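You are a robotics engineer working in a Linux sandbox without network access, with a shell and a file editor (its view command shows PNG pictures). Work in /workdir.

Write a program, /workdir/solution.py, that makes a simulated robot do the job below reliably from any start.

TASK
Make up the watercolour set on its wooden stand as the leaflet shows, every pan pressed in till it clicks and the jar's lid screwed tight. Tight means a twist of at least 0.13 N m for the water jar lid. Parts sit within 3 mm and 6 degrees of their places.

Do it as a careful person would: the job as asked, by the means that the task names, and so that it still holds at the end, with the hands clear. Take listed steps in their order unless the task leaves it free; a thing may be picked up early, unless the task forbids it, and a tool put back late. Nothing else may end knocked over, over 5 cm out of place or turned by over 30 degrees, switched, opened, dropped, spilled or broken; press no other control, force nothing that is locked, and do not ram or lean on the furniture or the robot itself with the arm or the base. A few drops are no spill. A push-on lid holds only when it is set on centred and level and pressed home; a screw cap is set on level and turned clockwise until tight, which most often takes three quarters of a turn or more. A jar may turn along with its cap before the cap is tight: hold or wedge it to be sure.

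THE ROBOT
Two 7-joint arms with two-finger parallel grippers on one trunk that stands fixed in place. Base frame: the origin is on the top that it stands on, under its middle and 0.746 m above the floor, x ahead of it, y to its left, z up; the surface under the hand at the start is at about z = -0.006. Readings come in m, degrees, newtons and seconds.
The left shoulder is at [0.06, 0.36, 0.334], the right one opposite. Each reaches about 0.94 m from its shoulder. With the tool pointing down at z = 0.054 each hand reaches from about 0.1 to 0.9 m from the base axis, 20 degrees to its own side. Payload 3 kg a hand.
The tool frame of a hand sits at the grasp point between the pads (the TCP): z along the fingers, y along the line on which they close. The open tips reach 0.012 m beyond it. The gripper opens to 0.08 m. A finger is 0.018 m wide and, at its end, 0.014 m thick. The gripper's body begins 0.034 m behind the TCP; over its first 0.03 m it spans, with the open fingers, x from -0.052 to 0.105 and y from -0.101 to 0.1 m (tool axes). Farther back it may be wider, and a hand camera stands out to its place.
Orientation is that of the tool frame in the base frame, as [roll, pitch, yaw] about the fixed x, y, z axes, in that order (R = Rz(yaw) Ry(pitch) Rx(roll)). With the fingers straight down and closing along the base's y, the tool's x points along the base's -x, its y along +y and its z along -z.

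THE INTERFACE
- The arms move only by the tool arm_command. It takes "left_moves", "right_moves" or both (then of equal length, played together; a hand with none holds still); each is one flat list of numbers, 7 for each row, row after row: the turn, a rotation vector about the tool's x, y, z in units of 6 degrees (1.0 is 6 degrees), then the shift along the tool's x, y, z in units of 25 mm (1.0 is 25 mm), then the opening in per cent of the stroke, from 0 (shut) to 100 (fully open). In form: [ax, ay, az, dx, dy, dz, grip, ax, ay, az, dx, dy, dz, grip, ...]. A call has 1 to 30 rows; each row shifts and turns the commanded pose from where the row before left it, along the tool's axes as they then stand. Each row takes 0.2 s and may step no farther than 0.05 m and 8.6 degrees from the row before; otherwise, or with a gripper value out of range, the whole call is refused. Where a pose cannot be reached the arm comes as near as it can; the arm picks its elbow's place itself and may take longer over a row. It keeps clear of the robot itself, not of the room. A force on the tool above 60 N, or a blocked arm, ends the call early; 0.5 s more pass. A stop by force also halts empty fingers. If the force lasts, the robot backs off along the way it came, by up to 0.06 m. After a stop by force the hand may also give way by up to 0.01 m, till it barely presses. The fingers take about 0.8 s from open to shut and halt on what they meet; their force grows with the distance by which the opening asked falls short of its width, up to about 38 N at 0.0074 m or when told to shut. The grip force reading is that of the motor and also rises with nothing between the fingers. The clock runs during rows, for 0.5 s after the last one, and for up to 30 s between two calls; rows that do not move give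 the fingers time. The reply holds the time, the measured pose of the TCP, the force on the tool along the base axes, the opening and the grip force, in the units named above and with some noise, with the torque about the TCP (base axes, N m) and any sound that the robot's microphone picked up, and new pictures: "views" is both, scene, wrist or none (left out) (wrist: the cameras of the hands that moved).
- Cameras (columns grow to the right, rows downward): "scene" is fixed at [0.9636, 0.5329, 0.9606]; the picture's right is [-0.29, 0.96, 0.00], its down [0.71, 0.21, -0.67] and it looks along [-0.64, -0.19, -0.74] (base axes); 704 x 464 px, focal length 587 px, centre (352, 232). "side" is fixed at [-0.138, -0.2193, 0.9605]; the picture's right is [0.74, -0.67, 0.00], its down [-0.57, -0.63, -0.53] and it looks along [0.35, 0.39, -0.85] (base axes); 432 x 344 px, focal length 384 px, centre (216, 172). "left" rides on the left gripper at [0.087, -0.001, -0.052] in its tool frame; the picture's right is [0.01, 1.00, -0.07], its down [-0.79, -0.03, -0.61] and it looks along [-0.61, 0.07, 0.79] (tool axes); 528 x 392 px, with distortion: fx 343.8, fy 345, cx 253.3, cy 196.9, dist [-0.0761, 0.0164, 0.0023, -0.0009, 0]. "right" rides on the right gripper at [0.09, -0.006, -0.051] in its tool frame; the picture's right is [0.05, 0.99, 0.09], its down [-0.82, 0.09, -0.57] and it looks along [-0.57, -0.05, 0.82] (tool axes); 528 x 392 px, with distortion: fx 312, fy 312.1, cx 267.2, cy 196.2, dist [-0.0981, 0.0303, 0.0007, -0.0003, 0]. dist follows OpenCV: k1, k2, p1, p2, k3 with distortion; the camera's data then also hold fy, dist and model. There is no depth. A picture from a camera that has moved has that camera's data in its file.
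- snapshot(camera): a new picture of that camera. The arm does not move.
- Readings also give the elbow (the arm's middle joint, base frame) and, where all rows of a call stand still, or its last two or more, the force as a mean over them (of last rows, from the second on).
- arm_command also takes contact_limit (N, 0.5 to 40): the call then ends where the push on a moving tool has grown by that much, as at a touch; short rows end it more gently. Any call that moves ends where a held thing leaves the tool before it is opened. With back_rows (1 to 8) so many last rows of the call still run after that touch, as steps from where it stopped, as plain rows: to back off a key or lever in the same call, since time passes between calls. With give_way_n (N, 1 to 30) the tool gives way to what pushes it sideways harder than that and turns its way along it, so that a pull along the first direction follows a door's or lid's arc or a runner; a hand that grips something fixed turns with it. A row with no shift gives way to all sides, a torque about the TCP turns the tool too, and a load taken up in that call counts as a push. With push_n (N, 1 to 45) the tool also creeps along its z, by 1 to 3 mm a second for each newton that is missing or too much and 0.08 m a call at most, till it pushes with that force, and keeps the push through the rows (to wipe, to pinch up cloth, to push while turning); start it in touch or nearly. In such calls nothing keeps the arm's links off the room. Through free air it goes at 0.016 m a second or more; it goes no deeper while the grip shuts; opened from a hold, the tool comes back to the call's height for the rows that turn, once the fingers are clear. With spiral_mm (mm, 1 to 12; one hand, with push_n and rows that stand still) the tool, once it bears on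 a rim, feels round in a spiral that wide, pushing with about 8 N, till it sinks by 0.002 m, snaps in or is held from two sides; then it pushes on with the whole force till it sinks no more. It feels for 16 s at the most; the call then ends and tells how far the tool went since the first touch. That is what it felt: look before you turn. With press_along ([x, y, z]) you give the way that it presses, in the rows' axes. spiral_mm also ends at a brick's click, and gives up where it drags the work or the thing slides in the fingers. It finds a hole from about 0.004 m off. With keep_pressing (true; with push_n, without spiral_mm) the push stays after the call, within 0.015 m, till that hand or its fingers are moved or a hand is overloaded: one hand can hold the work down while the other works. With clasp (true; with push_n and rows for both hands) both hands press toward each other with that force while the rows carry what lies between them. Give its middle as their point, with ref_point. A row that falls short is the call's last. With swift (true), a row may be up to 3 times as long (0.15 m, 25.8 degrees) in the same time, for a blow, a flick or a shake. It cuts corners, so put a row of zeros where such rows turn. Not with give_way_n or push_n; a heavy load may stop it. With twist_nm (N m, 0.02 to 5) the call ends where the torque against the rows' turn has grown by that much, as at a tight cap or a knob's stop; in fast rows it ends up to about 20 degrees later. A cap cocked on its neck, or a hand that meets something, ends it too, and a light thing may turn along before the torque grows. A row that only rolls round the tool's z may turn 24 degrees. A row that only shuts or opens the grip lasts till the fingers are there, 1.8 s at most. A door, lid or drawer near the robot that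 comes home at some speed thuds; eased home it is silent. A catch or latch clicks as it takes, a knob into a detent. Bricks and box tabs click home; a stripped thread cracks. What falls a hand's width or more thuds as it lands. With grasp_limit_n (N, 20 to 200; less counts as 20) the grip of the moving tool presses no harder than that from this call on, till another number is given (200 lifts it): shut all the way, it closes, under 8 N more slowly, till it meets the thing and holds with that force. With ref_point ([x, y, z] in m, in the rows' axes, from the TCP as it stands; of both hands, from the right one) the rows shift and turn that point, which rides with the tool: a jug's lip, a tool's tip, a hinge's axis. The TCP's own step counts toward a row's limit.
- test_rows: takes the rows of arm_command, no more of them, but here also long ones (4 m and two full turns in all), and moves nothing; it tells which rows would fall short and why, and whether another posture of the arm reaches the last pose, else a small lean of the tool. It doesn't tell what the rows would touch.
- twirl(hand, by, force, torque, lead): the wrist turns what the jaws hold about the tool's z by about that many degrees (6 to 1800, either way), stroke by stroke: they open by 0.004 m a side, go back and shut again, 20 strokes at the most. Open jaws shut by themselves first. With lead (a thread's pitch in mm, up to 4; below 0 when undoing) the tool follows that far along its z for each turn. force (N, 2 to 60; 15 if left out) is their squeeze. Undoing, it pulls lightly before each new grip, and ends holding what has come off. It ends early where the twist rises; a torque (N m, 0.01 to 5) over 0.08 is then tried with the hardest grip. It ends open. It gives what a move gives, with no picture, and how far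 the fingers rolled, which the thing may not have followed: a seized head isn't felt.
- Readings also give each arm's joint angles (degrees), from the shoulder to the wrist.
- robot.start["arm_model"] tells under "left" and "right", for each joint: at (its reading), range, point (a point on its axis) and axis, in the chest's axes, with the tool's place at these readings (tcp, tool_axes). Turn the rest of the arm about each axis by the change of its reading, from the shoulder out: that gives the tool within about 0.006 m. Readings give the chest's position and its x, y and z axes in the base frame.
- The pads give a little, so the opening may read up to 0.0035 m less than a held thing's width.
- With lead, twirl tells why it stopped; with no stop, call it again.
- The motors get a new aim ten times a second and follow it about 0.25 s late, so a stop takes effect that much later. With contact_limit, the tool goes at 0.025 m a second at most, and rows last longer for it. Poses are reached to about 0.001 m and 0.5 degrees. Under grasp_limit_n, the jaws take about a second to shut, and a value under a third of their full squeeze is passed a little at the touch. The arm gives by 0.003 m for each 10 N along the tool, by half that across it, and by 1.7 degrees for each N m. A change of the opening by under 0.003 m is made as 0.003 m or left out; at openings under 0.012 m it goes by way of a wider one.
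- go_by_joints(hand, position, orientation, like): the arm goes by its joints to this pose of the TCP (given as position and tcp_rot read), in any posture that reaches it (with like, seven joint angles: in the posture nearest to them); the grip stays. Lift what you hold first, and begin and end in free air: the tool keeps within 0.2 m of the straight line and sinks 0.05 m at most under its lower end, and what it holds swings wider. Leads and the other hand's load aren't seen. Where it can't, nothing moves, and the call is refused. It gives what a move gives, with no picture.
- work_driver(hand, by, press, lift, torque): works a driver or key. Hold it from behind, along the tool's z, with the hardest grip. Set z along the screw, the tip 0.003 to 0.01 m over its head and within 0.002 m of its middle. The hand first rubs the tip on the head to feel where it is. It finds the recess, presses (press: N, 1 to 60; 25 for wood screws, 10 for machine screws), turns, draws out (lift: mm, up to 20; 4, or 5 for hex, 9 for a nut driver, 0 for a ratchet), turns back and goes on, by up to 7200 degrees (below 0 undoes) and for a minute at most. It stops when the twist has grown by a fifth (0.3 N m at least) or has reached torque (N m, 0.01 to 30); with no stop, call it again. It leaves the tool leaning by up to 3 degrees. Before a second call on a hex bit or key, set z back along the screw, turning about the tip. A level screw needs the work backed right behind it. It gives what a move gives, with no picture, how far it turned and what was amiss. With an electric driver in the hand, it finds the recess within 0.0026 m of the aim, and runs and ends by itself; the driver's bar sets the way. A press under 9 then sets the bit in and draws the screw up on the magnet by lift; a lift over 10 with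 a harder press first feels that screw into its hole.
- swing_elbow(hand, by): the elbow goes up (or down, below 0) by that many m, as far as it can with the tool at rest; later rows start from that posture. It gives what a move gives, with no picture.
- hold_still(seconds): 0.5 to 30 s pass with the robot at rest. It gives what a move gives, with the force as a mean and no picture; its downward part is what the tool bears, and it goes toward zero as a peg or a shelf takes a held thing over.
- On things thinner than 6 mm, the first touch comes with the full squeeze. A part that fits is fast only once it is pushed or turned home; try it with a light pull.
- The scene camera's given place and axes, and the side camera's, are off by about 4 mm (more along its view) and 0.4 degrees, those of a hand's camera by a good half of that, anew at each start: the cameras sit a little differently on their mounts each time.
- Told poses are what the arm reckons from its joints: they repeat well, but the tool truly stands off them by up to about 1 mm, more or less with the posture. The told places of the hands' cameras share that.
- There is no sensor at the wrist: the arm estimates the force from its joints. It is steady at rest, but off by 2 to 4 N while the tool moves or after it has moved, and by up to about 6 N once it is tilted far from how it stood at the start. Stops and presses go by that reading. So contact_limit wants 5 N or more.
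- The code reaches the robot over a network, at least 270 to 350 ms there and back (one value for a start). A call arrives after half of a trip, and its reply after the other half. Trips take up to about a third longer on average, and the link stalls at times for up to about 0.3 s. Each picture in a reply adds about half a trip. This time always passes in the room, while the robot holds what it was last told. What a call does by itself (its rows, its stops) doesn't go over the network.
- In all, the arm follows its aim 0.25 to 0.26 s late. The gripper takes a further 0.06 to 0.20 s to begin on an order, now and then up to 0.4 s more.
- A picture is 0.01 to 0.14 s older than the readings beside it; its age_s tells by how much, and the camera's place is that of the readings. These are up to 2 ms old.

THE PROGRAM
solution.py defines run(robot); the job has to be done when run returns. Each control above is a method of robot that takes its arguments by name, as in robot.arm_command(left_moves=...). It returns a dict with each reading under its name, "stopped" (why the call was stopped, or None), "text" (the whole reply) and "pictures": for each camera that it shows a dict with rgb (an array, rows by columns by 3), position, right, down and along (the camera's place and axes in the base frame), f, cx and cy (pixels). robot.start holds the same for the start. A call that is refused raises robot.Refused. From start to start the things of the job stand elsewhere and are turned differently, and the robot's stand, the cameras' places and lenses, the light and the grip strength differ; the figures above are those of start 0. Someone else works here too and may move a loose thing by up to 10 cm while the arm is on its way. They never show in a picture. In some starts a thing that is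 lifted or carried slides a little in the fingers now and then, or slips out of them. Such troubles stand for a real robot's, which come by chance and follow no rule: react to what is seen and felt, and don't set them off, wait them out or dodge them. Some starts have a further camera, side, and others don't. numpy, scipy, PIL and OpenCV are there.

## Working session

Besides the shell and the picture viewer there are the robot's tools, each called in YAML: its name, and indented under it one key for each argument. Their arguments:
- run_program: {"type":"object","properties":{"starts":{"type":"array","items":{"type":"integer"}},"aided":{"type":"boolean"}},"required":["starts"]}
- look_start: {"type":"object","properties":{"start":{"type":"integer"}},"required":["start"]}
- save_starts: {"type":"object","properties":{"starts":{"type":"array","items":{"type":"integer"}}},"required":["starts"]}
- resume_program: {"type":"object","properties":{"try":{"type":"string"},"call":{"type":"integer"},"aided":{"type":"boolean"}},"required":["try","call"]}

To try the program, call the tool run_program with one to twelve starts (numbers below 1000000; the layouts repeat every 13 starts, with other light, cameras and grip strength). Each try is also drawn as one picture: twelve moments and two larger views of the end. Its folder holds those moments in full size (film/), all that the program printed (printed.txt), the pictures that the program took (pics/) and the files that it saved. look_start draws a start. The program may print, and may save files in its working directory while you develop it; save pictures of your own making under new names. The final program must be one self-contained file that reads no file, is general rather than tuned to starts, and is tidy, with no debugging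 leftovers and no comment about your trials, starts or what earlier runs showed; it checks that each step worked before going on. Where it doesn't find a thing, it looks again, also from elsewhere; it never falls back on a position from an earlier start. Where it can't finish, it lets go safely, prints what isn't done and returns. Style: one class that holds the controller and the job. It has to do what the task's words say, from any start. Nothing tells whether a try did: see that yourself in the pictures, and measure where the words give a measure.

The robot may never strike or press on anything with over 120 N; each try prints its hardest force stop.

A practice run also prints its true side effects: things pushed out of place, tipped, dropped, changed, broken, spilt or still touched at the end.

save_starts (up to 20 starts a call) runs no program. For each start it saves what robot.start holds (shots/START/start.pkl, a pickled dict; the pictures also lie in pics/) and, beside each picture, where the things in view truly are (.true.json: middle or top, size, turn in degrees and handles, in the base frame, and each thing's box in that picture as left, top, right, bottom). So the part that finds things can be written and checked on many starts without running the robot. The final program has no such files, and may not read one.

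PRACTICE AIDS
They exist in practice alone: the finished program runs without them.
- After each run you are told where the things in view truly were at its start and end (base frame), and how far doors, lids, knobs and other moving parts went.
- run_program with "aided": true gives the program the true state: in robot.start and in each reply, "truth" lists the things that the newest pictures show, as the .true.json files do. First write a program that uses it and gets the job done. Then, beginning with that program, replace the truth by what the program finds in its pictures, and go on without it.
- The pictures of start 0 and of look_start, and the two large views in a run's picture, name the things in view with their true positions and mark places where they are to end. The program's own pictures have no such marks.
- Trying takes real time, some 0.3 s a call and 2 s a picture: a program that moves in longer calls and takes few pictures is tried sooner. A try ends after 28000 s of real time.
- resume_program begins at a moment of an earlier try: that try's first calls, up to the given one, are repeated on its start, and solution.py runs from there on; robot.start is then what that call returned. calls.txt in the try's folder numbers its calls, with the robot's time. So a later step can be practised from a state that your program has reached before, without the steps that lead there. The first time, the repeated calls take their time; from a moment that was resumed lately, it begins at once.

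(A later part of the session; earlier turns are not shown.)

run_program:
  starts: [216,225,227,229,230,231,232,239]

```text
start 216: the program ran to its end; ended at 1307 s after 568 calls; force stops 0; side effects: none; picture: runs/038_start216/film.png
truly, at the start (base frame, m): wooden paint stand middle [0.253, 0.217, 0.006], turned -135.0 degrees; mixing dish middle [0.016, 0.137, 0.0], turned -16.0 degrees; mixing dish middle [0.075, 0.065, 0.0], turned -68.0 degrees; square water jar middle [-0.089, 0.03, 0.013], turned -162.0 degrees; block eraser middle [0.145, -0.003, -0.001], turned -53.0 degrees; red round brush middle [0.188, -0.195, 0.01], turned -167.0 degrees; blue wash brush middle [0.17, -0.119, 0.01], turned -167.0 degrees; yellow sketching pencil middle [0.181, -0.157, 0.01], turned -167.0 degrees; white paint pan middle [0.359, 0.45, 0.005], turned -147.0 degrees; yellow paint pan middle [0.367, 0.528, 0.005], turned -147.0 degrees; teal paint pan middle [0.393, 0.399, 0.005], turned -147.0 degrees; red paint pan middle [0.442, 0.505, 0.005], turned -147.0 degrees; pink paint pan middle [0.45, 0.583, 0.005], turned -147.0 degrees; purple paint pan middle [0.518, 0.481, 0.005], turned -147.0 degrees; blue paint pan middle [0.325, 0.501, 0.005], turned -147.0 degrees; green paint pan middle [0.484, 0.532, 0.005], turned -147.0 degrees
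truly, at the end (base frame, m): wooden paint stand middle [0.276, 0.192, 0.006], turned -136.0 degrees; mixing dish middle [0.191, 0.118, 0.011], turned 15.0 degrees; mixing dish middle [0.149, 0.161, 0.011], turned -55.0 degrees; square water jar middle [0.237, 0.07, 0.025], turned -47.0 degrees; block eraser middle [0.214, 0.187, 0.01], turned -136.0 degrees; red round brush middle [0.337, 0.209, 0.02], turned -136.0 degrees; blue wash brush middle [0.353, 0.189, 0.02], turned -136.0 degrees; yellow sketching pencil middle [0.371, 0.172, 0.02], turned -136.0 degrees; white paint pan middle [0.36, 0.29, 0.01], turned -137.0 degrees; yellow paint pan middle [0.341, 0.272, 0.01], turned -136.0 degrees; teal paint pan middle [0.323, 0.254, 0.01], turned -137.0 degrees; red paint pan middle [0.304, 0.236, 0.01], turned -136.0 degrees; pink paint pan middle [0.286, 0.218, 0.01], turned -136.0 degrees; purple paint pan middle [0.267, 0.2, 0.01], turned -136.0 degrees; blue paint pan middle [0.322, 0.329, 0.01], turned -136.0 degrees; green paint pan middle [0.304, 0.311, 0.01], turned -136.0 degrees
The watercolour set is made up.

start 225: the program ran to its end; ended at 1222 s after 560 calls; force stops 0; side effects: none; picture: runs/038_start225/film.png
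truly, at the start (base frame, m): wooden paint stand middle [0.319, 0.111, 0.017], turned -89.0 degrees; mixing dish middle [0.111, -0.084, 0.01], turned -12.0 degrees; mixing dish middle [0.184, -0.178, 0.01], turned -31.0 degrees; square water jar middle [0.101, -0.161, 0.024], turned -84.0 degrees; block eraser middle [0.291, -0.146, 0.009], turned -32.0 degrees; red round brush middle [0.514, -0.224, 0.021], turned -118.0 degrees; blue wash brush middle [0.439, -0.183, 0.021], turned -118.0 degrees; yellow sketching pencil middle [0.477, -0.202, 0.021], turned -118.0 degrees; white paint pan middle [0.329, 0.349, 0.015], turned -85.0 degrees; yellow paint pan middle [0.255, 0.399, 0.015], turned -85.0 degrees; grey paint pan middle [0.324, 0.405, 0.015], turned -85.0 degrees; red paint pan middle [0.319, 0.461, 0.015], turned -85.0 degrees; pink paint pan middle [0.245, 0.511, 0.015], turned -85.0 degrees; orange paint pan middle [0.393, 0.411, 0.015], turned -85.0 degrees; blue paint pan middle [0.261, 0.342, 0.015], turned -85.0 degrees; green paint pan middle [0.314, 0.518, 0.015], turned -85.0 degrees
truly, at the end (base frame, m): wooden paint stand middle [0.322, 0.113, 0.017], turned -89.0 degrees; mixing dish middle [0.319, -0.011, 0.022], turned -46.0 degrees; mixing dish middle [0.252, -0.013, 0.022], turned -82.0 degrees; square water jar middle [0.391, -0.01, 0.037], turned -1.0 degrees; block eraser middle [0.281, 0.06, 0.021], turned 91.0 degrees; red round brush middle [0.354, 0.174, 0.032], turned -89.0 degrees; blue wash brush middle [0.382, 0.175, 0.032], turned -89.0 degrees; yellow sketching pencil middle [0.41, 0.177, 0.032], turned -89.0 degrees; white paint pan middle [0.307, 0.254, 0.021], turned -89.0 degrees; yellow paint pan middle [0.307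, 0.226, 0.021], turned -89.0 degrees; grey paint pan middle [0.308, 0.197, 0.021], turned -89.0 degrees; red paint pan middle [0.308, 0.169, 0.021], turned 91.0 degrees; pink paint pan middle [0.309, 0.141, 0.021], turned 90.0 degrees; orange paint pan middle [0.309, 0.112, 0.021], turned -89.0 degrees; blue paint pan middle [0.247, 0.253, 0.021], turned -89.0 degrees; green paint pan middle [0.247, 0.225, 0.021], turned 91.0 degrees
The watercolour set is made up.

start 227: the program ran to its end; ended at 1364 s after 623 calls; force stops 0; side effects: none; picture: runs/038_start227/film.png
truly, at the start (base frame, m): wooden paint stand middle [0.265, 0.2, 0.01], turned -84.0 degrees; mixing dish middle [0.181, -0.022, 0.003], turned -16.0 degrees; mixing dish middle [0.1, -0.091, 0.003], turned 11.0 degrees; square water jar middle [0.182, -0.118, 0.017], turned -52.0 degrees; block eraser middle [0.306, -0.056, 0.002], turned 25.0 degrees; red round brush middle [0.469, -0.077, 0.014], turned -92.0 degrees; blue wash brush middle [0.385, -0.073, 0.014], turned -92.0 degrees; yellow sketching pencil middle [0.427, -0.073, 0.014], turned -92.0 degrees; white paint pan middle [0.238, 0.433, 0.009], turned -81.0 degrees; yellow paint pan middle [0.166, 0.475, 0.009], turned -81.0 degrees; orange paint pan middle [0.293, 0.495, 0.009], turned -81.0 degrees; red paint pan middle [0.221, 0.537, 0.009], turned -81.0 degrees; pink paint pan middle [0.15, 0.579, 0.009], turned -81.0 degrees; green paint pan middle [0.213, 0.588, 0.009], turned -81.0 degrees; blue paint pan middle [0.174, 0.423, 0.009], turned -81.0 degrees; grey paint pan middle [0.23, 0.485, 0.009], turned -81.0 degrees
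truly, at the end (base frame, m): wooden paint stand middle [0.296, 0.188, 0.01], turned -84.0 degrees; mixing dish middle [0.303, 0.067, 0.015], turned 1.0 degrees; mixing dish middle [0.24, 0.059, 0.015], turned 45.0 degrees; square water jar middle [0.374, 0.074, 0.03], turned -176.0 degrees; block eraser middle [0.26, 0.132, 0.014], turned 96.0 degrees; red round brush middle [0.322, 0.25, 0.024], turned -84.0 degrees; blue wash brush middle [0.35, 0.253, 0.024], turned -84.0 degrees; yellow sketching pencil middle [0.377, 0.256, 0.024], turned -84.0 degrees; white paint pan middle [0.269, 0.324, 0.014], turned -84.0 degrees; yellow paint pan middle [0.272, 0.297, 0.014], turned 96.0 degrees; orange paint pan middle [0.275, 0.269, 0.014], turned 96.0 degrees; red paint pan middle [0.278, 0.241, 0.014], turned 96.0 degrees; pink paint pan middle [0.28, 0.214, 0.014], turned 96.0 degrees; green paint pan middle [0.283, 0.186, 0.014], turned -84.0 degrees; blue paint pan middle [0.21, 0.318, 0.014], turned -84.0 degrees; grey paint pan middle [0.213, 0.291, 0.014], turned 96.0 degrees
The watercolour set is made up.

start 229: the program ran to its end; ended at 1480 s after 680 calls; force stops 0; side effects: none; picture: runs/038_start229/film.png
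truly, at the start (base frame, m): wooden paint stand middle [0.253, 0.217, 0.006], turned -135.0 degrees; mixing dish middle [0.016, 0.137, 0.0], turned -16.0 degrees; mixing dish middle [0.075, 0.065, 0.0], turned -68.0 degrees; square water jar middle [-0.089, 0.03, 0.013], turned -162.0 degrees; block eraser middle [0.145, -0.003, -0.001], turned -53.0 degrees; red round brush middle [0.188, -0.195, 0.01], turned -167.0 degrees; blue wash brush middle [0.17, -0.12, 0.01], turned -167.0 degrees; yellow sketching pencil middle [0.181, -0.157, 0.01], turned -167.0 degrees; white paint pan middle [0.359, 0.45, 0.005], turned -147.0 degrees; yellow paint pan middle [0.367, 0.528, 0.005], turned -147.0 degrees; teal paint pan middle [0.393, 0.399, 0.005], turned -147.0 degrees; red paint pan middle [0.442, 0.505, 0.005], turned -147.0 degrees; pink paint pan middle [0.451, 0.583, 0.005], turned -147.0 degrees; purple paint pan middle [0.518, 0.481, 0.005], turned -147.0 degrees; blue paint pan middle [0.325, 0.501, 0.005], turned -147.0 degrees; green paint pan middle [0.484, 0.532, 0.005], turned -147.0 degrees
truly, at the end (base frame, m): wooden paint stand middle [0.273, 0.196, 0.006], turned -135.0 degrees; mixing dish middle [0.19, 0.12, 0.011], turned 93.0 degrees; mixing dish middle [0.147, 0.163, 0.011], turned -61.0 degrees; square water jar middle [0.237, 0.073, 0.025], turned 45.0 degrees; block eraser middle [0.211, 0.19, 0.01], turned -135.0 degrees; red round brush middle [0.333, 0.214, 0.02], turned -135.0 degrees; blue wash brush middle [0.351, 0.196, 0.02], turned -135.0 degrees; yellow sketching pencil middle [0.37, 0.179, 0.02], turned -135.0 degrees; white paint pan middle [0.355, 0.295, 0.01], turned -135.0 degrees; yellow paint pan middle [0.337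, 0.277, 0.01], turned -135.0 degrees; teal paint pan middle [0.319, 0.259, 0.01], turned -135.0 degrees; red paint pan middle [0.301, 0.241, 0.01], turned -135.0 degrees; pink paint pan middle [0.283, 0.222, 0.01], turned -135.0 degrees; purple paint pan middle [0.264, 0.204, 0.01], turned -135.0 degrees; blue paint pan middle [0.317, 0.334, 0.01], turned -135.0 degrees; green paint pan middle [0.299, 0.315, 0.01], turned -135.0 degrees
The watercolour set is made up.

start 230: the program ran to its end; ended at 1285 s after 615 calls; force stops 0; side effects: none; picture: runs/038_start230/film.png
truly, at the start (base frame, m): wooden paint stand middle [0.289, -0.155, 0.008], turned -92.0 degrees; mixing dish middle [0.074, -0.243, 0.001], turned 6.0 degrees; mixing dish middle [0.19, -0.392, 0.001], turned -25.0 degrees; square water jar middle [0.12, -0.468, 0.015], turned -97.0 degrees; block eraser middle [0.263, -0.414, 0.0], turned 7.0 degrees; red round brush middle [0.413, -0.47, 0.012], turned -94.0 degrees; blue wash brush middle [0.329, -0.465, 0.012], turned -94.0 degrees; yellow sketching pencil middle [0.37, -0.465, 0.012], turned -94.0 degrees; white paint pan middle [0.274, 0.113, 0.007], turned -107.0 degrees; yellow paint pan middle [0.223, 0.189, 0.007], turned -107.0 degrees; purple paint pan middle [0.393, 0.26, 0.007], turned -107.0 degrees; red paint pan middle [0.308, 0.225, 0.007], turned -107.0 degrees; pink paint pan middle [0.256, 0.301, 0.007], turned -107.0 degrees; orange paint pan middle [0.36, 0.148, 0.007], turned -107.0 degrees; blue paint pan middle [0.206, 0.133, 0.007], turned -107.0 degrees; teal paint pan middle [0.343, 0.092, 0.007], turned -107.0 degrees
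truly, at the end (base frame, m): wooden paint stand middle [0.289, -0.157, 0.008], turned -93.0 degrees; mixing dish middle [0.28, -0.279, 0.014], turned -132.0 degrees; mixing dish middle [0.214, -0.276, 0.014], turned 3.0 degrees; square water jar middle [0.35, -0.282, 0.028], turned 86.0 degrees; block eraser middle [0.246, -0.208, 0.013], turned 88.0 degrees; red round brush middle [0.325, -0.099, 0.023], turned -92.0 degrees; blue wash brush middle [0.351, -0.101, 0.023], turned -93.0 degrees; yellow sketching pencil middle [0.38, -0.101, 0.023], turned -93.0 degrees; white paint pan middle [0.283, -0.018, 0.012], turned -92.0 degrees; yellow paint pan middle [0.282, -0.046, 0.012], turned -93.0 degrees; purple paint pan middle [0.28, -0.074, 0.012], turned -93.0 degrees; red paint pan middle [0.279, -0.101, 0.012], turned 87.0 degrees; pink paint pan middle [0.278, -0.129, 0.012], turned -93.0 degrees; orange paint pan middle [0.277, -0.157, 0.012], turned -93.0 degrees; blue paint pan middle [0.224, -0.015, 0.012], turned -92.0 degrees; teal paint pan middle [0.223, -0.043, 0.012], turned -93.0 degrees
The watercolour set is made up.

start 231: the program ran to its end; ended at 1729 s after 707 calls; force stops 0; side effects: none; picture: runs/038_start231/film.png
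truly, at the start (base frame, m): wooden paint stand middle [0.28, 0.138, 0.01], turned -96.0 degrees; mixing dish middle [0.099, 0.024, 0.003], turned 12.0 degrees; mixing dish middle [0.308, -0.175, 0.003], turned -11.0 degrees; square water jar middle [0.039, -0.223, 0.017], turned -81.0 degrees; block eraser middle [0.171, -0.14, 0.002], turned -31.0 degrees; red round brush middle [0.477, -0.202, 0.014], turned -93.0 degrees; blue wash brush middle [0.394, -0.197, 0.014], turned -93.0 degrees; yellow sketching pencil middle [0.436, -0.197, 0.014], turned -93.0 degrees; white paint pan middle [0.329, 0.351, 0.009], turned -94.0 degrees; yellow paint pan middle [0.269, 0.407, 0.009], turned -94.0 degrees; grey paint pan middle [0.332, 0.403, 0.009], turned -94.0 degrees; red paint pan middle [0.336, 0.455, 0.009], turned -94.0 degrees; pink paint pan middle [0.276, 0.511, 0.009], turned -94.0 degrees; orange paint pan middle [0.396, 0.399, 0.009], turned -94.0 degrees; blue paint pan middle [0.265, 0.355, 0.009], turned -94.0 degrees; green paint pan middle [0.339, 0.507, 0.009], turned -94.0 degrees
truly, at the end (base frame, m): wooden paint stand middle [0.258, 0.101, 0.01], turned -95.0 degrees; mixing dish middle [0.099, 0.024, 0.003], turned 12.0 degrees; mixing dish middle [0.308, -0.175, 0.003], turned -11.0 degrees; square water jar middle [0.039, -0.223, 0.017], turned -81.0 degrees; block eraser middle [0.171, -0.14, 0.002], turned -31.0 degrees; red round brush middle [0.477, -0.202, 0.014], turned -93.0 degrees; blue wash brush middle [0.394, -0.197, 0.014], turned -93.0 degrees; yellow sketching pencil middle [0.436, -0.197, 0.014], turned -93.0 degrees; white paint pan middle [0.257, 0.239, 0.014], turned -95.0 degrees; yellow paint pan middle [0.255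, 0.211, 0.014], turned -95.0 degrees; grey paint pan middle [0.253, 0.184, 0.014], turned -95.0 degrees; red paint pan middle [0.25, 0.156, 0.014], turned -95.0 degrees; pink paint pan middle [0.248, 0.129, 0.014], turned 85.0 degrees; orange paint pan middle [0.246, 0.101, 0.014], turned -95.0 degrees; blue paint pan middle [0.199, 0.243, 0.014], turned -95.0 degrees; green paint pan middle [0.197, 0.216, 0.014], turned -95.0 degrees
Stopped, because the purple pan cannot be fitted. Not done: purple pan, pale pink eraser, white dish, white dish, light blue jar, black lid, yellow pencil, blue wash brush, red round brush.

start 232: the program ran to its end; ended at 1520 s after 719 calls; force stops 0; side effects: none; picture: runs/038_start232/film.png
truly, at the start (base frame, m): wooden paint stand middle [0.312, -0.083, 0.01], turned -85.0 degrees; mixing dish middle [0.105, -0.22, 0.004], turned 28.0 degrees; mixing dish middle [0.215, -0.358, 0.004], turned 17.0 degrees; square water jar middle [0.302, -0.496, 0.018], turned -114.0 degrees; block eraser middle [0.309, -0.316, 0.002], turned 13.0 degrees; red round brush middle [0.515, -0.39, 0.015], turned -82.0 degrees; blue wash brush middle [0.432, -0.402, 0.015], turned -82.0 degrees; yellow sketching pencil middle [0.473, -0.394, 0.015], turned -82.0 degrees; white paint pan middle [0.265, 0.17, 0.009], turned -104.0 degrees; yellow paint pan middle [0.212, 0.241, 0.009], turned -104.0 degrees; orange paint pan middle [0.346, 0.209, 0.009], turned -104.0 degrees; red paint pan middle [0.292, 0.28, 0.009], turned -104.0 degrees; pink paint pan middle [0.238, 0.351, 0.009], turned -104.0 degrees; purple paint pan middle [0.372, 0.319, 0.009], turned -104.0 degrees; blue paint pan middle [0.198,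 0.187, 0.009], turned -104.0 degrees; grey paint pan middle [0.279, 0.225, 0.009], turned -104.0 degrees
truly, at the end (base frame, m): wooden paint stand middle [0.313, -0.082, 0.01], turned -86.0 degrees; mixing dish middle [0.251, -0.209, 0.016], turned -31.0 degrees; mixing dish middle [0.316, -0.204, 0.016], turned -47.0 degrees; square water jar middle [0.388, -0.199, 0.03], turned -87.0 degrees; block eraser middle [0.274, -0.137, 0.015], turned -86.0 degrees; red round brush middle [0.342, -0.02, 0.025], turned -86.0 degrees; blue wash brush middle [0.369, -0.019, 0.025], turned -86.0 degrees; yellow sketching pencil middle [0.396, -0.015, 0.025], turned -86.0 degrees; white paint pan middle [0.29, 0.056, 0.015], turned 94.0 degrees; yellow paint pan middle [0.292, 0.028, 0.015], turned -86.0 degrees; orange paint pan middle [0.294, 0.0, 0.015], turned -86.0 degrees; red paint pan middle [0.296, -0.028, 0.015], turned 94.0 degrees; pink paint pan middle [0.298, -0.056, 0.015], turned -86.0 degrees; purple paint pan middle [0.3, -0.084, 0.015], turned -86.0 degrees; blue paint pan middle [0.231, 0.051, 0.015], turned -86.0 degrees; grey paint pan middle [0.233, 0.023, 0.015], turned -86.0 degrees
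The watercolour set is made up.

start 239: the program ran to its end; ended at 1203 s after 546 calls; force stops 0; side effects: none; picture: runs/038_start239/film.png
truly, at the start (base frame, m): wooden paint stand middle [0.243, -0.157, 0.007], turned -92.0 degrees; mixing dish middle [0.234, -0.384, 0.0], turned -1.0 degrees; mixing dish middle [0.16, -0.463, 0.0], turned -9.0 degrees; square water jar middle [0.232, -0.573, 0.014], turned -68.0 degrees; block eraser middle [0.297, -0.431, -0.001], turned -18.0 degrees; red round brush middle [0.574, -0.388, 0.011], turned -80.0 degrees; blue wash brush middle [0.493, -0.403, 0.011], turned -80.0 degrees; yellow sketching pencil middle [0.533, -0.393, 0.011], turned -80.0 degrees; white paint pan middle [0.291, 0.119, 0.006], turned -64.0 degrees; yellow paint pan middle [0.214, 0.136, 0.006], turned -64.0 degrees; grey paint pan middle [0.269, 0.164, 0.006], turned -64.0 degrees; red paint pan middle [0.247, 0.209, 0.006], turned -64.0 degrees; pink paint pan middle [0.169, 0.227, 0.006], turned -64.0 degrees; orange paint pan middle [0.324, 0.191, 0.006], turned -64.0 degrees; blue paint pan middle [0.236, 0.091, 0.006], turned -64.0 degrees; green paint pan middle [0.224, 0.254, 0.006], turned -64.0 degrees
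truly, at the end (base frame, m): wooden paint stand middle [0.244, -0.151, 0.007], turned -91.0 degrees; mixing dish middle [0.237, -0.271, 0.013], turned 15.0 degrees; mixing dish middle [0.173, -0.268, 0.013], turned 78.0 degrees; square water jar middle [0.307, -0.272, 0.027], turned -1.0 degrees; block eraser middle [0.202, -0.201, 0.012], turned 89.0 degrees; red round brush middle [0.277, -0.094, 0.022], turned -91.0 degrees; blue wash brush middle [0.305, -0.094, 0.022], turned -91.0 degrees; yellow sketching pencil middle [0.332, -0.093, 0.022], turned -91.0 degrees; white paint pan middle [0.235, -0.015, 0.011], turned -91.0 degrees; yellow paint pan middle [0.234, -0.042, 0.011], turned -92.0 degrees; grey paint pan middle [0.234, -0.069, 0.011], turned -91.0 degrees; red paint pan middle [0.233, -0.097, 0.011], turned 89.0 degrees; pink paint pan middle [0.233, -0.124, 0.011], turned 89.0 degrees; orange paint pan middle [0.232, -0.151, 0.011], turned -91.0 degrees; blue paint pan middle [0.177, -0.013, 0.011], turned -91.0 degrees; green paint pan middle [0.177, -0.041, 0.011], turned 89.0 degrees
The watercolour set is made up.
```

```bash
cd /workdir && python tr.py <<'E'
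216: stand [0.276, 0.192, 0.006], turned -136 dish [0.149, 0.161, 0.011], turned 0 jar [0.237, 0.07, 0.025], turned 0 round brush [0.337, 0.209, 0.02], turned 0 wash brush [0.353, 0.189, 0.02], turned 0 s pencil [0.371, 0.172, 0.02], turned 0 pan [0.36, 0.29, 0.01], turned 0 pan [0.267, 0.2, 0.01], turned 0 pan [0.322, 0.329, 0.01], turned 0
225: stand [0.322, 0.113, 0.017], turned -89 dish [0.252, -0.013, 0.022], turned 0 jar [0.391, -0.01, 0.037], turned 0 round brush [0.354, 0.174, 0.032], turned 0 wash brush [0.382, 0.175, 0.032], turned 0 s pencil [0.41, 0.177, 0.032], turned 0 pan [0.307, 0.254, 0.021], turned 0 pan [0.309, 0.112, 0.021], turned 0 pan [0.247, 0.253, 0.021], turned 0
227: stand [0.296, 0.188, 0.01], turned -84 dish [0.24, 0.059, 0.015], turned 0 jar [0.374, 0.074, 0.03], turned 0 round brush [0.322, 0.25, 0.024], turned 0 wash brush [0.35, 0.253, 0.024], turned 0 s pencil [0.377, 0.256, 0.024], turned 0 pan [0.269, 0.324, 0.014], turned 0 pan [0.283, 0.186, 0.014], turned 0 pan [0.21, 0.318, 0.014], turned 0
229: stand [0.273, 0.196, 0.006], turned -135 dish [0.147, 0.163, 0.011], turned 0 jar [0.237, 0.073, 0.025], turned 0 round brush [0.333, 0.214, 0.02], turned 0 wash brush [0.351, 0.196, 0.02], turned 0 s pencil [0.37, 0.179, 0.02], turned 0 pan [0.355, 0.295, 0.01], turned 0 pan [0.264, 0.204, 0.01], turned 0 pan [0.317, 0.334, 0.01], turned 0
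230: stand [0.289, -0.157, 0.008], turned -93 dish [0.214, -0.276, 0.014], turned 0 jar [0.35, -0.282, 0.028], turned 0 round brush [0.325, -0.099, 0.023], turned 0 wash brush [0.351, -0.101, 0.023], turned 0 s pencil [0.38, -0.101, 0.023], turned 0 pan [0.283, -0.018, 0.012], turned 0 pan [0.277, -0.157, 0.012], turned 0 pan [0.224, -0.015, 0.012], turned 0
232: stand [0.313, -0.082, 0.01], turned -86 dish [0.251, -0.209, 0.016], turned 0 jar [0.388, -0.199, 0.03], turned 0 round brush [0.342, -0.02, 0.025], turned 0 wash brush [0.369, -0.019, 0.025], turned 0 s pencil [0.396, -0.015, 0.025], turned 0 pan [0.29, 0.056, 0.015], turned 0 pan [0.3, -0.084, 0.015], turned 0 pan [0.231, 0.051, 0.015], turned 0
239: stand [0.244, -0.151, 0.007], turned -91 dish [0.173, -0.268, 0.013], turned 0 jar [0.307, -0.272, 0.027], turned 0 round brush [0.277, -0.094, 0.022], turned 0 wash brush [0.305, -0.094, 0.022], turned 0 s pencil [0.332, -0.093, 0.022], turned 0 pan [0.235, -0.015, 0.011], turned 0 pan [0.232, -0.151, 0.011], turned 0 pan [0.177, -0.013, 0.011], turned 0
E
python ev.py runs/038_start231 | cut -c1-330
```

```text
216: [ 275.63  192.25 -136.03    0.97] others max 0.4 round[-1.  -0.1] wash[1.3 0.6] s[1.8 0.5]
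225: [321.88 112.81 -89.13   1.07] others max 0.5 round[-0.4 -0.7] wash[-1.  0.] s[-0.7  0.7]
227: [295.93 187.83 -83.84   1.05] others max 0.9 round[ 0.  -0.4] wash[0. 1.] s[1.7 1.4]
229: [ 272.9   196.23 -134.97    0.97] others max 0.5 round[-0.3 -0.7] wash[-0.3  0. ] s[-0.1  0.7]
230: [ 289.4  -157.09  -92.52    1.05] others max 0.4 round[-0.4 -0.1] wash[ 0.5 -0.9] s[1.  1.3]
232: [312.72 -82.11 -85.8    1.05] others max 0.5 round[-0.5  0.6] wash[0.5 0.7] s[0.3 1.1]
239: [ 244.35 -150.76  -91.24    1.03] others max 0.7 round[ 0.5 -1. ] wash[-0.1  0.7] s[0.1 1.4]
== runs/038_start231
 <.81 -19.43 -3.14 -0.08 -0.09 1.47]>
#64 194s yellow pan l36 g-1.23 i3.96 i4.16 i3.76 i5.06 i4.56 i7.46 i8.06 i3.66 ok(-0.3,0.1,0.4) click24
#103 263s orange pan l12 g-1.23 i1.39 ok(0.3,0.3,1.2) click9.
#127 310s white pan r-12 g-1.56 i5.86 i5.46 i2.56 ok(0.7,-0.0,1.7) click28
#160 377s grey pan r-24 g-1.56 i1.37 ok(-0.1,0.1,1.4) click10
#186 426s red pan l24 g-1.06 DROP <arm was stopped on its way> found[351, 445, 8] c-1#203
#203 473s red pan l12 VIA g-1.23 i-1.3 OFF(124.4,39.3,3.6,0,0,-1)
#219 514s red pan r0 OFF(124.4,39.1,5.2,0,0,-1) g-1.56 i1.41 ok(0.9,0.3,2.5) click28
#248 575s pink pan l24 g-1.06 i0.48 ok(-0.4,-0.0,2.4) click23
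#275 630s blue pan r36 g-1.63 i0.66 ok(-0.3,0.2,0.9) click12
#303 689s green pan l12 VIA g-1.23 DROP <arm was stopped on its way> found[354, 504, 9] c-0#320
#320 730s green pan l12 VIA g-1.23 i-1. OFF(177.5,99.2,3.0,0,0,0)
#336 776s green pan r12 OFF(176.7,100.2,5.5,0,0,0) g-1.56 i0.74 ok(-0.1,-0.2,1.1) click27
#365 835s teal pan r0 g-1.56 DROP <arm was stopped on its way> found[200, 170, 24] c3#384
#384 884s teal pan r0 OFF(17.3,6.8,4.9,0,0,6) g-1.56 i0.32 ok(0.1,-0.2,0.7) click27
#410 942s brown pan l12 VIA g-1.06 i-0.9 OFF(119.8,98.8,3.8,0,0,-7)
#428 981s brown pan r0 OFF(119.9,99.0,5.4,0,0,-8) g-1.56 i1.28 ok(-0.0,0.2,1.7) click31
#457 1039s purple pan l24 g-1.36 i-1.5 OFF(1.4,-1.7,-4.2,0,0,0) RAKE[-2, -20][0, -4] found[189, 134, 14] c-2#488 RAKE[-2, -20][-1, -20] found[189, 134, 14] c-1#499 RAKE[-2, -20][0, -2] found[189, 134, 14] c-2#510 RAKE[-2, -20][-2, -20] found[189, 134, 14] c-1#521 RAKE[-2, -20][-1, -20] found[189, 134, 13] c-1#532 RAKE[-34, -20][
#546 1398s purple pan r0 ok(0.2,-0.1,0.2) NOCLICK50 ok(0.3,-0.1,0.3) <purple pan does not click> NOCLICK51 ok(0.1,-0.1,0.1) <purple pan does not click> found[190, 133, 21] c3#583
#583 1483s purple pan r0 ok(-0.6,0.0,0.5) NOCLICK49 ok(-0.3,-0.1,0.4) <purple pan does not click> NOCLICK52 ok(-0.2,0.1,-0.3) <purple pan does not click> NOCLICK51 ok(0.1,0.6,0.3) <purple pan does not click>
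#627 1581s black pan l36 g-1.23 i8.63 i8.73 i8.63 i8.53 i8.63 i8.73 i8.33 i8.33 OFF(0.3,-1.5,1.4,-9,0,1)
#661 1640s black pan r-12 OFF(-0.2,-1.5,3.4,-7,0,1) g-1.63 i5.96 i3.86 i6.16 i6.06 i5.76 i3.76 i5.96 i3.76 ok(-0.0,0.6,1.7) click32 <Traceback (most recent call last):> <raise RuntimeError(trouble)> <Error: purple pan cannot be fitted> END 1728
```

View /workdir/runs/038_start231/film.png

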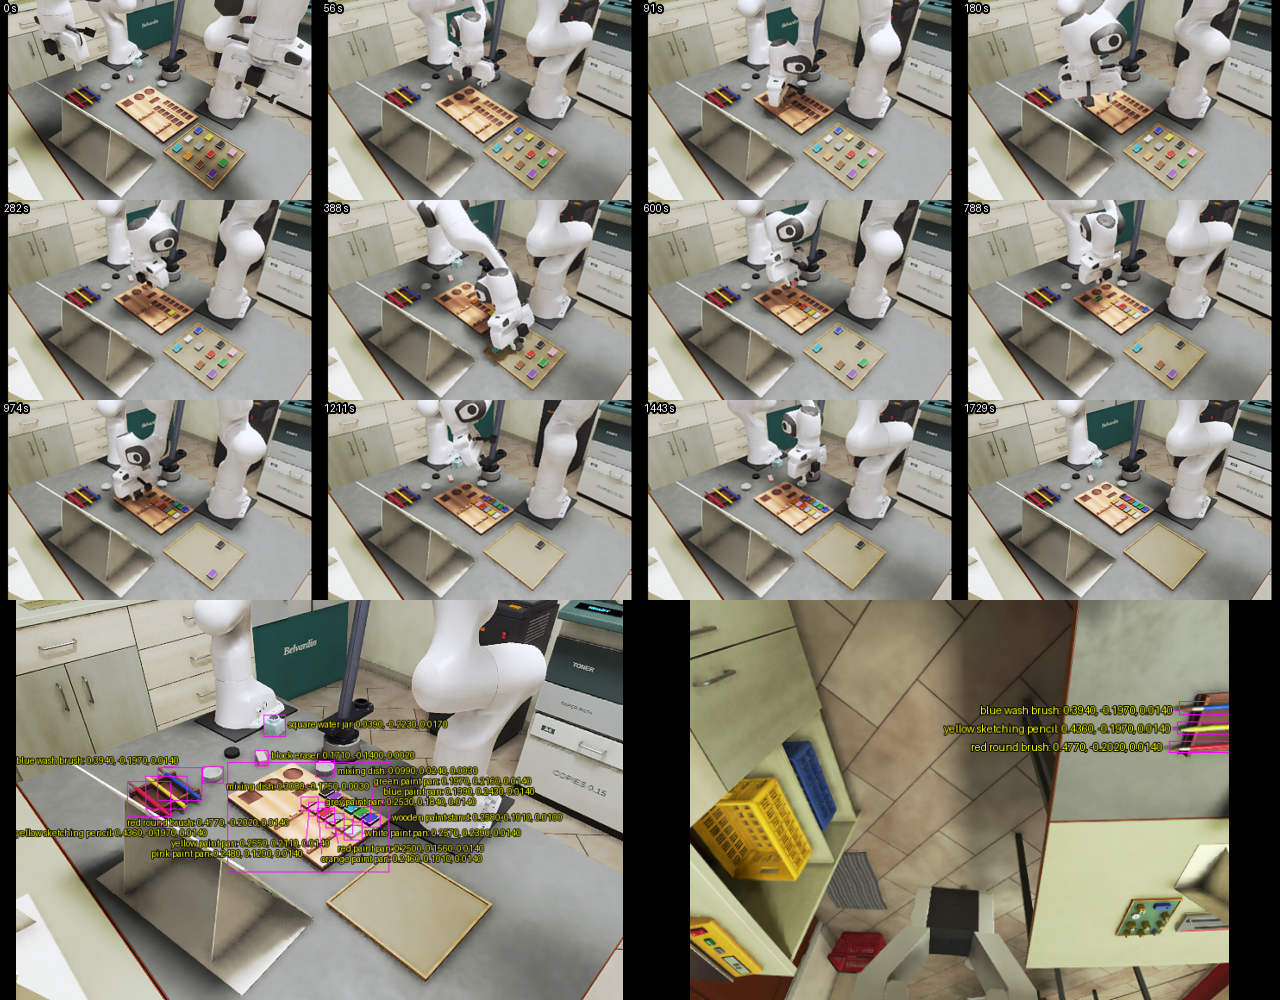

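```bash
cd /workdir && wc -l src/* && cat src/80*
```

```text
    98 src/10_geometry.py
   131 src/20_arm.py
   242 src/30_vision.py
    81 src/40_models.py
   206 src/45_parts.py
   245 src/50_control.py
   341 src/60_looking.py
   135 src/70_planning.py
   352 src/80_work.py
  1831 total

    # ------------------------------------------------------------ handling

    def offset(self, part):
        """The part's pose as seen from its seat."""
        return inv(self.stand @ part.seat) @ part.pose

    def sits(self, part):
        """Whether the part lies in its seat, fast or not."""
        kind, off = part.kind, self.offset(part)
        aside, rise = norm(off[:2, 3]), off[Z, 3] + np.abs(off[Z, :2]) @ kind.half[:2] / 2
        twist = (heading_of(off) + kind.symmetry / 2) % kind.symmetry - kind.symmetry / 2
        if kind.fallen or part.cocked or tilt_of(off) > 8 or (abs(twist) > 4 and not kind.round):
            return False
        if kind.name == 'lid':
            return aside < 3.5 and -LID_TRAVEL - 3 < rise < 3
        if kind.long:
            return norm(off[:2, 3] / (1.6, 2.5)) < 1 and -4 < rise < 2
        return aside < (5 if part.bedded else 2) and -4 < rise < 2 + CLICK_DEPTH * (kind.name == 'pan')

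    def lose(self, part):
        """Has the part looked for anew, with some doubt about the place that it was thought to be in."""
        part.found = part.seated = part.bedded = False
        part.mirages.append(part.pose[:2, 3])

    def inspect(self, part, pictures):
        """Brings a part's pose up to date with a picture from above it and maybe a closer one, and checks its seat."""
        kind = part.kind
        if self.on_stand(part.pose):
            self.track_stand(pictures)
        solids = self.things(part) + self.fixtures()
        fit = locate(pictures, kind, part.pose, solids, 0 if kind.long else 6 * (len(pictures) > 1 or tilt_of(part.pose) > 4))
        last = fit_pose(pictures[-1:], kind.edges, fit.pose, (0.3, 0.3, 0, 0, 0, 0), solids)
        unlike = min(self.misfits([part], kind, picture, fit.pose, solids)[0] for picture in pictures)
        log('  track', part.name, 'q', fit.quality, last.quality, 'shown', fit.shown, 'col', unlike, fit.values, fit.pose[:3, 3])  #D
        if not (last.quality > 0.7 * SURE and fit.shown > 0.25 and unlike < LIKE):
            self.lose(part)
            raise RuntimeError(f'the {part.name} is no longer there')
        part.pose = fit.pose
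        part.seated = self.sits(part)
        if self.on_stand(part.pose) and len(pictures) > 1: log('  SEAT', part.name, part.seated, to_vector(self.offset(part)))  #D

    def arrive(self, *goals, **options):
        self.nudge(*goals, **options)
        require(norm(to_vector(inv(self.tool()) @ goals[-1])) < 3.5, 'the hand does not get there')

    def withdraw(self):
        """Draws the hand back from its work, going on where a slip stops it."""
        for _ in range(3 * (self.work is not None)):
            ways = (20, HOVER) if self.tool()[Z, 3] < self.work[Z, 3] + 20 else (HOVER,)
            if not self.glide(*(backed(self.work, way) for way in ways))['stopped']:
                break
        self.work = None

    def check_held(self):
        require(abs(self.width() - self.girth) < 3, f'the {self.held.name} slipped out of the grip')

    def take(self, part, move):
        """Looks at the part from close by and, unless it turns out to be in its seat, grips it and lifts it."""
        grip, width = move.take.grip, move.take.width
        self.head_for(move.take.side, move.take.posture, part.pose @ grip)
        self.opening[self.side] = min(width + 14, STROKE)
        pictures = [self.take_picture()]
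        self.inspect(part, pictures)
        self.work = part.pose @ grip
        self.arrive(backed(self.work, 20))
        self.inspect(part, pictures + [self.take_picture()])
        self.work = part.pose @ grip
        if not part.seated:
            others = self.things(part) + self.fixtures()
            for slack in (14, 8, LET_GO):
                self.opening[self.side] = min(width + slack, STROKE)
                if distances(apply(backed(self.work, 2), gripper_points(width + slack)), others).min() > 1:
                    break
            self.arrive(self.work, pace=4, contact_limit=9)
            self.set_opening(0)
            require(-5 < self.width() - width < 2, f'the {part.name} is not squarely in the fingers')
            hold = inv(self.tool()) @ part.pose
            pitch = to_vector(hold @ grip)[4]  # the shut fingers have squared the part up in all other respects
            self.hold = shift(*hold[:3, 3] * [1, 0, 1]) @ turn(Y, pitch) @ inv(turn_of(move.put.grip))
            self.held, self.girth = part, self.width()
            part.pose, part.bedded, part.cocked = self.tool() @ self.hold, False, False
            log('  gripped', self.width() - width, to_vector(hold @ grip), part.name, to_vector(self.hold))  #D
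        self.withdraw()

    def put(self, grip, spot):
        """Carries what is held to a spot, or else to its seat, lined up by sight; lowers it until it bears and lets go."""
        part = self.held

        def goal():
            return (self.stand @ part.seat if spot is None else spot) @ inv(self.hold)

        self.check_held()
        self.head_for(self.side, grip.posture, goal())
        pictures = []
        for ways in ((HOVER, 20), ()):
            self.check_held()
            if spot is None:
                pictures.append(self.take_picture())
                self.track_stand(pictures)
            self.work = goal()
            if ways:
                self.arrive(*(backed(self.work, way) for way in ways))
        lid, rises = part.kind.name == 'lid', {}
        for aside in LID_WIGGLES if lid else WIGGLES:
            rises[aside] = self.lower(aside, grip.hold.short)
            if spot is not None or rises[aside] < grip.hold.short:
                break
        else:
            require(not lid or part.tries > 2, 'the lid does not find the neck')
            self.lower(min(rises, key=rises.get), grip.hold.short)
        part.bedded = spot is None and rises[aside] < 0
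        self.let_go()

    def lower(self, aside, short):
        """Lowers what is held until it bears, a little aside from its goal; returns by how much it stays too high."""
        aim = shift(*apply(turn(Z, heading_of(self.work, Y) - 90), [(*aside, 0)])[0]) @ self.work
        self.nudge(backed(aim, 8), pace=4, contact_limit=7)
        bears = self.nudge(backed(aim, 7), backed(aim, -1.5), pace=1.2, contact_limit=7)['stopped']
        self.check_held()
        log('  INSERT', self.held.name, aside, self.tool()[:3, 3] - self.work[:3, 3], self.force())  #D
        rise = self.tool()[Z, 3] - self.work[Z, 3] - (3.2 if self.held.kind.name == 'pan' else 2.2)
        require(bears or rise < short + 2, 'the hand does not get there')
        return rise

    def let_go(self):
        """Eases off and opens the fingers just clear of what they hold."""
        self.held.pose = self.work @ self.hold
        self.aim[self.side] = shift(z=self.tool()[Z, 3] - self.aim[self.side][Z, 3]) @ self.aim[self.side]
        self.set_opening(self.width() + LET_GO + 1)
        self.held = None

    def heard_click(self):
        return any('snap' in sound or 'click' in sound for sound in self.sounds)

    def leave(self, part):
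        """Draws the hand back from a part, and inspects that on the way unless it has clicked home or been tipped over."""
        self.glide(backed(self.work, 20), pace=8)
        if part.kind.name == 'pan' and self.sits(part) and self.heard_click():
            part.pose, part.seated, part.fast = self.stand @ part.seat, True, True
        elif tilt_of(part.pose) > 45:
            part.found = False
        else:
            self.opening[self.side] = min(self.opening[self.side] + 24, STROKE)
            close = self.take_picture()
            self.withdraw()
            self.inspect(part, [self.take_picture(), close])
        self.withdraw()

    def press(self, part):
        """Presses a pan home with the shut fingers, harder and harder until it clicks."""
        self.work = self.hover_over([self.stand @ part.seat @ shift(z=part.kind.half[Z] + CLICK_DEPTH)], LEANS, 0, part)
        self.arrive(backed(self.work, 20), backed(self.work, 5))
        self.nudge(backed(self.work, 3), backed(self.work, -3), pace=2)
        for force in PRESSES:
            if not self.heard_click():
                aside, deeper = 0.4 * GIVE * self.force()[:2], GIVE * (force - abs(self.force()[Z]))
                self.glide(shift(*aside, -deeper) @ self.aim[self.side], pace=2)
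        log('  PRESSED', part.name, self.heard_click(), self.force(), self.tool()[:3, 3] - self.work[:3, 3], 180 - tilt_of(self.work))  #D
        self.glide(backed(self.work, 2), pace=5)
        self.leave(part)
        require(part.fast, f'the {part.name} does not click')

    def nip_up(self):
        """Turns the lid on in small steps; it is tight once the twist has twice risen, and fallen as the fingers let go."""
        opening, idle, proofs = self.opening[self.side], self.twist(), 0
        for step in turn(Z, np.arange(0.4, 30, 0.4)):
            if self.opening[self.side]:
                self.set_opening(0)
            self.glide(self.work @ step)
            loaded = self.twist()
            if loaded - idle > AMPLE:
                self.set_opening(opening)
                log('NIP', heading_of(step), idle, loaded, self.twist())  #D
                idle = self.twist()
                proofs += loaded - idle > TIGHT
                if proofs == 2:
                    break
        self.set_opening(opening)
        self.glide(self.work)
        return proofs == 2

    def tighten(self, part):
        """Screws the lid down on the jar, which its square well keeps from turning."""
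        kind, travel = part.kind, LID_TRAVEL * self.size
        sunk = np.clip(-self.offset(part)[Z, 3], 0, travel)
        place = self.stand @ part.seat @ shift(z=-kind.half[Z] / 3 - sunk)
        self.work = self.hover_over(place @ turn(Z, (0, -35, -75)), [0], 2 * kind.half[X] + 14, part)
        top = shift(z=sunk) @ self.work
        self.arrive(backed(self.work, 20))
        self.arrive(self.work, pace=4, contact_limit=9)
        for _ in range(40):
            stroke, torque = (60, TIGHT) if sunk < travel - 1 else (25, SNUG)
            reply = self.call('twirl', hand=self.side, by=stroke, force=20, torque=torque, lead=LID_PITCH)
            sunk += LID_PITCH * reply.get('fingers rolled', 0) / 360
            self.aim[self.side], self.work = self.tool(), shift(z=-min(sunk, travel)) @ top
            self.glide(self.work)
            tight = (bool(reply['stopped']) or sunk > travel + 1.5) and self.nip_up()
            if tight or sunk > travel + LID_PITCH:
                break
        log('TWIRL', tight, sunk, travel)  #D
        self.leave(part)
        part.fast = tight and part.seated and max(sunk, -self.offset(part)[Z, 3]) > 0.6 * travel
        if not part.fast:
            part.cocked, part.seated = True, False
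            raise RuntimeError(f'the {part.name} does not screw down')

    def rake(self, part):
        """Slides a part out of a tight corner with the shut fingers."""
        for way, touch, lift in islice(self.rakings(part), 12):
            with suppress(RuntimeError):
                self.work = self.hover_over([shift(*touch + share * way) for share in (0, 0.5, 1)], LEANS[:7], 0, part)
                break
        require(self.work is not None, f'no hand gets at the {part.name}')
        self.arrive(backed(self.work, 20))
        self.nudge(backed(self.work, -6), pace=1.2, contact_limit=6)
        start = backed(self.tool(), lift)
        self.glide(start, shift(*way) @ start, pace=4, contact_limit=8 if lift > 0 else 22)
        self.work = self.tool()
        log('RAKED', part.name, way, self.work[:3, 3] - start[:3, 3], lift, start[Z, 3] - touch[Z])  #D
        part.pose, part.found = shift(*self.work[:2, 3] - start[:2, 3]) @ part.pose, False
        self.withdraw()

    def make_room(self, part):
        """Slides the stand a little by its middle rest, if a hand can hardly get at a part's seat."""
        way, rest = self.way_to_room(part), shift(*np.multiply(REST_GRIP, self.size))
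        if not way.any():
            return
        place = self.stand @ rest
        grip = inv(self.stand) @ self.hover_over([place, shift(*way + (0, 0, 15)) @ place], LEANS[:5], 24, headings=(90, 270))
        self.track_stand([self.take_picture()])
        require(norm((self.stand @ rest - place)[:3, 3]) < 10, 'the stand has been moved')
        self.work = self.stand @ grip
        self.arrive(backed(self.work, 20))
        self.arrive(self.work, pace=4, contact_limit=9)
        self.set_opening(0)
        require(3 < self.width() < 11, 'the rest is not in the fingers')
        start = self.tool()
        self.nudge(shift(*way) @ start, pace=4, contact_limit=18)
        self.work = self.tool()
        log('SLID', part.name, way, (self.work - start)[:3, 3], self.force(), self.width())  #D
        way = (self.work - start)[:3, 3] * [1, 1, 0]
        self.slid += way
        self.note_stand(shift(*way) @ self.stand)
        self.set_opening(24)
        self.withdraw()
        self.track_stand([self.take_picture()])

    def recover(self, move):
        """Gets the hand free and clear after a mishap; what it still holds goes back to where it came from."""
        self.glide()
        if self.held and self.width() > 4 and move:
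            with suppress(RuntimeError):
                self.withdraw()
                self.girth = self.width()
                self.put(move.take, self.held.pose)
            self.glide()
        if self.held and self.width() > 4:
            self.nudge(shift(z=self.table - self.tool()[Z, 3]) @ self.tool(), pace=4, contact_limit=7)
            self.work, self.held.found = self.tool(), False
            self.let_go()
        elif self.held:
            self.held.pose, self.held.found, self.held = self.tool(), False, None
        elif self.opening[self.side] == 0 and self.width() > 4:
            self.set_opening(self.width() + LET_GO + 1)
        self.withdraw()

    # ------------------------------------------------------------ the order of work

    def attempt(self, part):
        """Finds a lost part, or else moves it once and makes it fast if it is then in its seat."""
        move = self.venture = None
        self.sounds.clear()
        dump(self)  #D
        try:
            if not part.found:
                self.search([part], [])
                return
            part.tries += 1
            if part.tries % 3 == 1:
                self.make_room(part)
            if not part.seated:
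                takes = [take for take in self.grips_at(part, part.pose) if take.cost < HOPELESS or part.tries % 2]
                if not takes:
                    self.rake(part)
                    return
                move = self.plan(part, takes)
                self.take(part, move)
            if self.held:
                self.put(move.put, move.put.spot)
                self.leave(part)
            if part.seated and not part.fast:
                (self.press if part.kind.name == 'pan' else self.tighten)(part)
        except RuntimeError as trouble:
            log('TROUBLE', trouble)  #D
            print(f'Setback: {trouble}.')
            if self.venture:
                self.balked.append(self.venture)
            self.recover(move)
            if not self.venture or part.tries % 3 == 0:
                self.lose(part)
            if part.kind.round:
                part.pose = part.pose @ turn(Z, 7)  # offers the grips between those that were weighed

    def finish(self, parts):
        """Works at the parts until all are fast in their seats: first lost ones, then those on the stand, awkward ones last."""
        while left := [part for part in parts if not (part.seated and part.fast)]:
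            part = min(left, key=lambda part: (part.tries >= TRIES, part.found, not self.on_stand(part.pose), part.tries // 3))
            require(part.tries < TRIES, f'the {part.name} cannot be fitted')
            self.attempt(part)

    def look_over(self, parts):
        """Whether the parts that lie loose in their seats are still there; those that seem to have moved are due again."""
        covered = ('pan', 'jar') if any(part.kind.name == 'lid' for part in parts) else ('pan',)
        for long in (False, True):
            group = [part for part in parts if part.kind.name not in covered and part.kind.long == long]
            if group and (picture := self.view(np.mean([part.pose[:3, 3] for part in group], 0), 220)):
                self.track_stand([picture])
                for part in group:
                    solids = self.things(part) + self.fixtures()
                    if long:
                        fit = locate([picture], part.kind, part.pose, solids, 0)
                        part.pose = part.pose @ shift((inv(part.pose) @ fit.pose)[X, 3] * (fit.quality > SURE))
                    else:
                        fit = fit_pose([picture], part.kind.edges, part.pose, (3, 3, 0, 0, 0, 3), solids)
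                    part.seated = fit.quality > SURE and norm((fit.pose - part.pose)[:2, 3]) < 2.5 and self.sits(part)
                    log('  OVER', part.name, part.seated, fit.quality, fit.values, self.offset(part)[:2, 3])  #D
        return all(part.seated for part in parts)

    def run(self):
        try:
            self.take_stock()
            for step in sorted({part.step for part in self.parts}):
                due = [part for part in self.parts if part.step <= step]
                self.finish(due)
                for _ in range(2):
                    if self.look_over(due):
                        break
                    self.finish(due)
            print('The watercolour set is made up.')
        except Exception as trouble:
            log(traceback.format_exc())  #D
            left = [part.name for part in self.parts if not (part.seated and part.fast)]
            print(f'Stopped, because {trouble}. Not done: {", ".join(left) or "the whole set"}.')
        with suppress(RuntimeError):
            self.recover(None)
            self.travel(PARKED)
        dump(self)  #D


def run(robot):
    WatercolourJob(robot).run()
```

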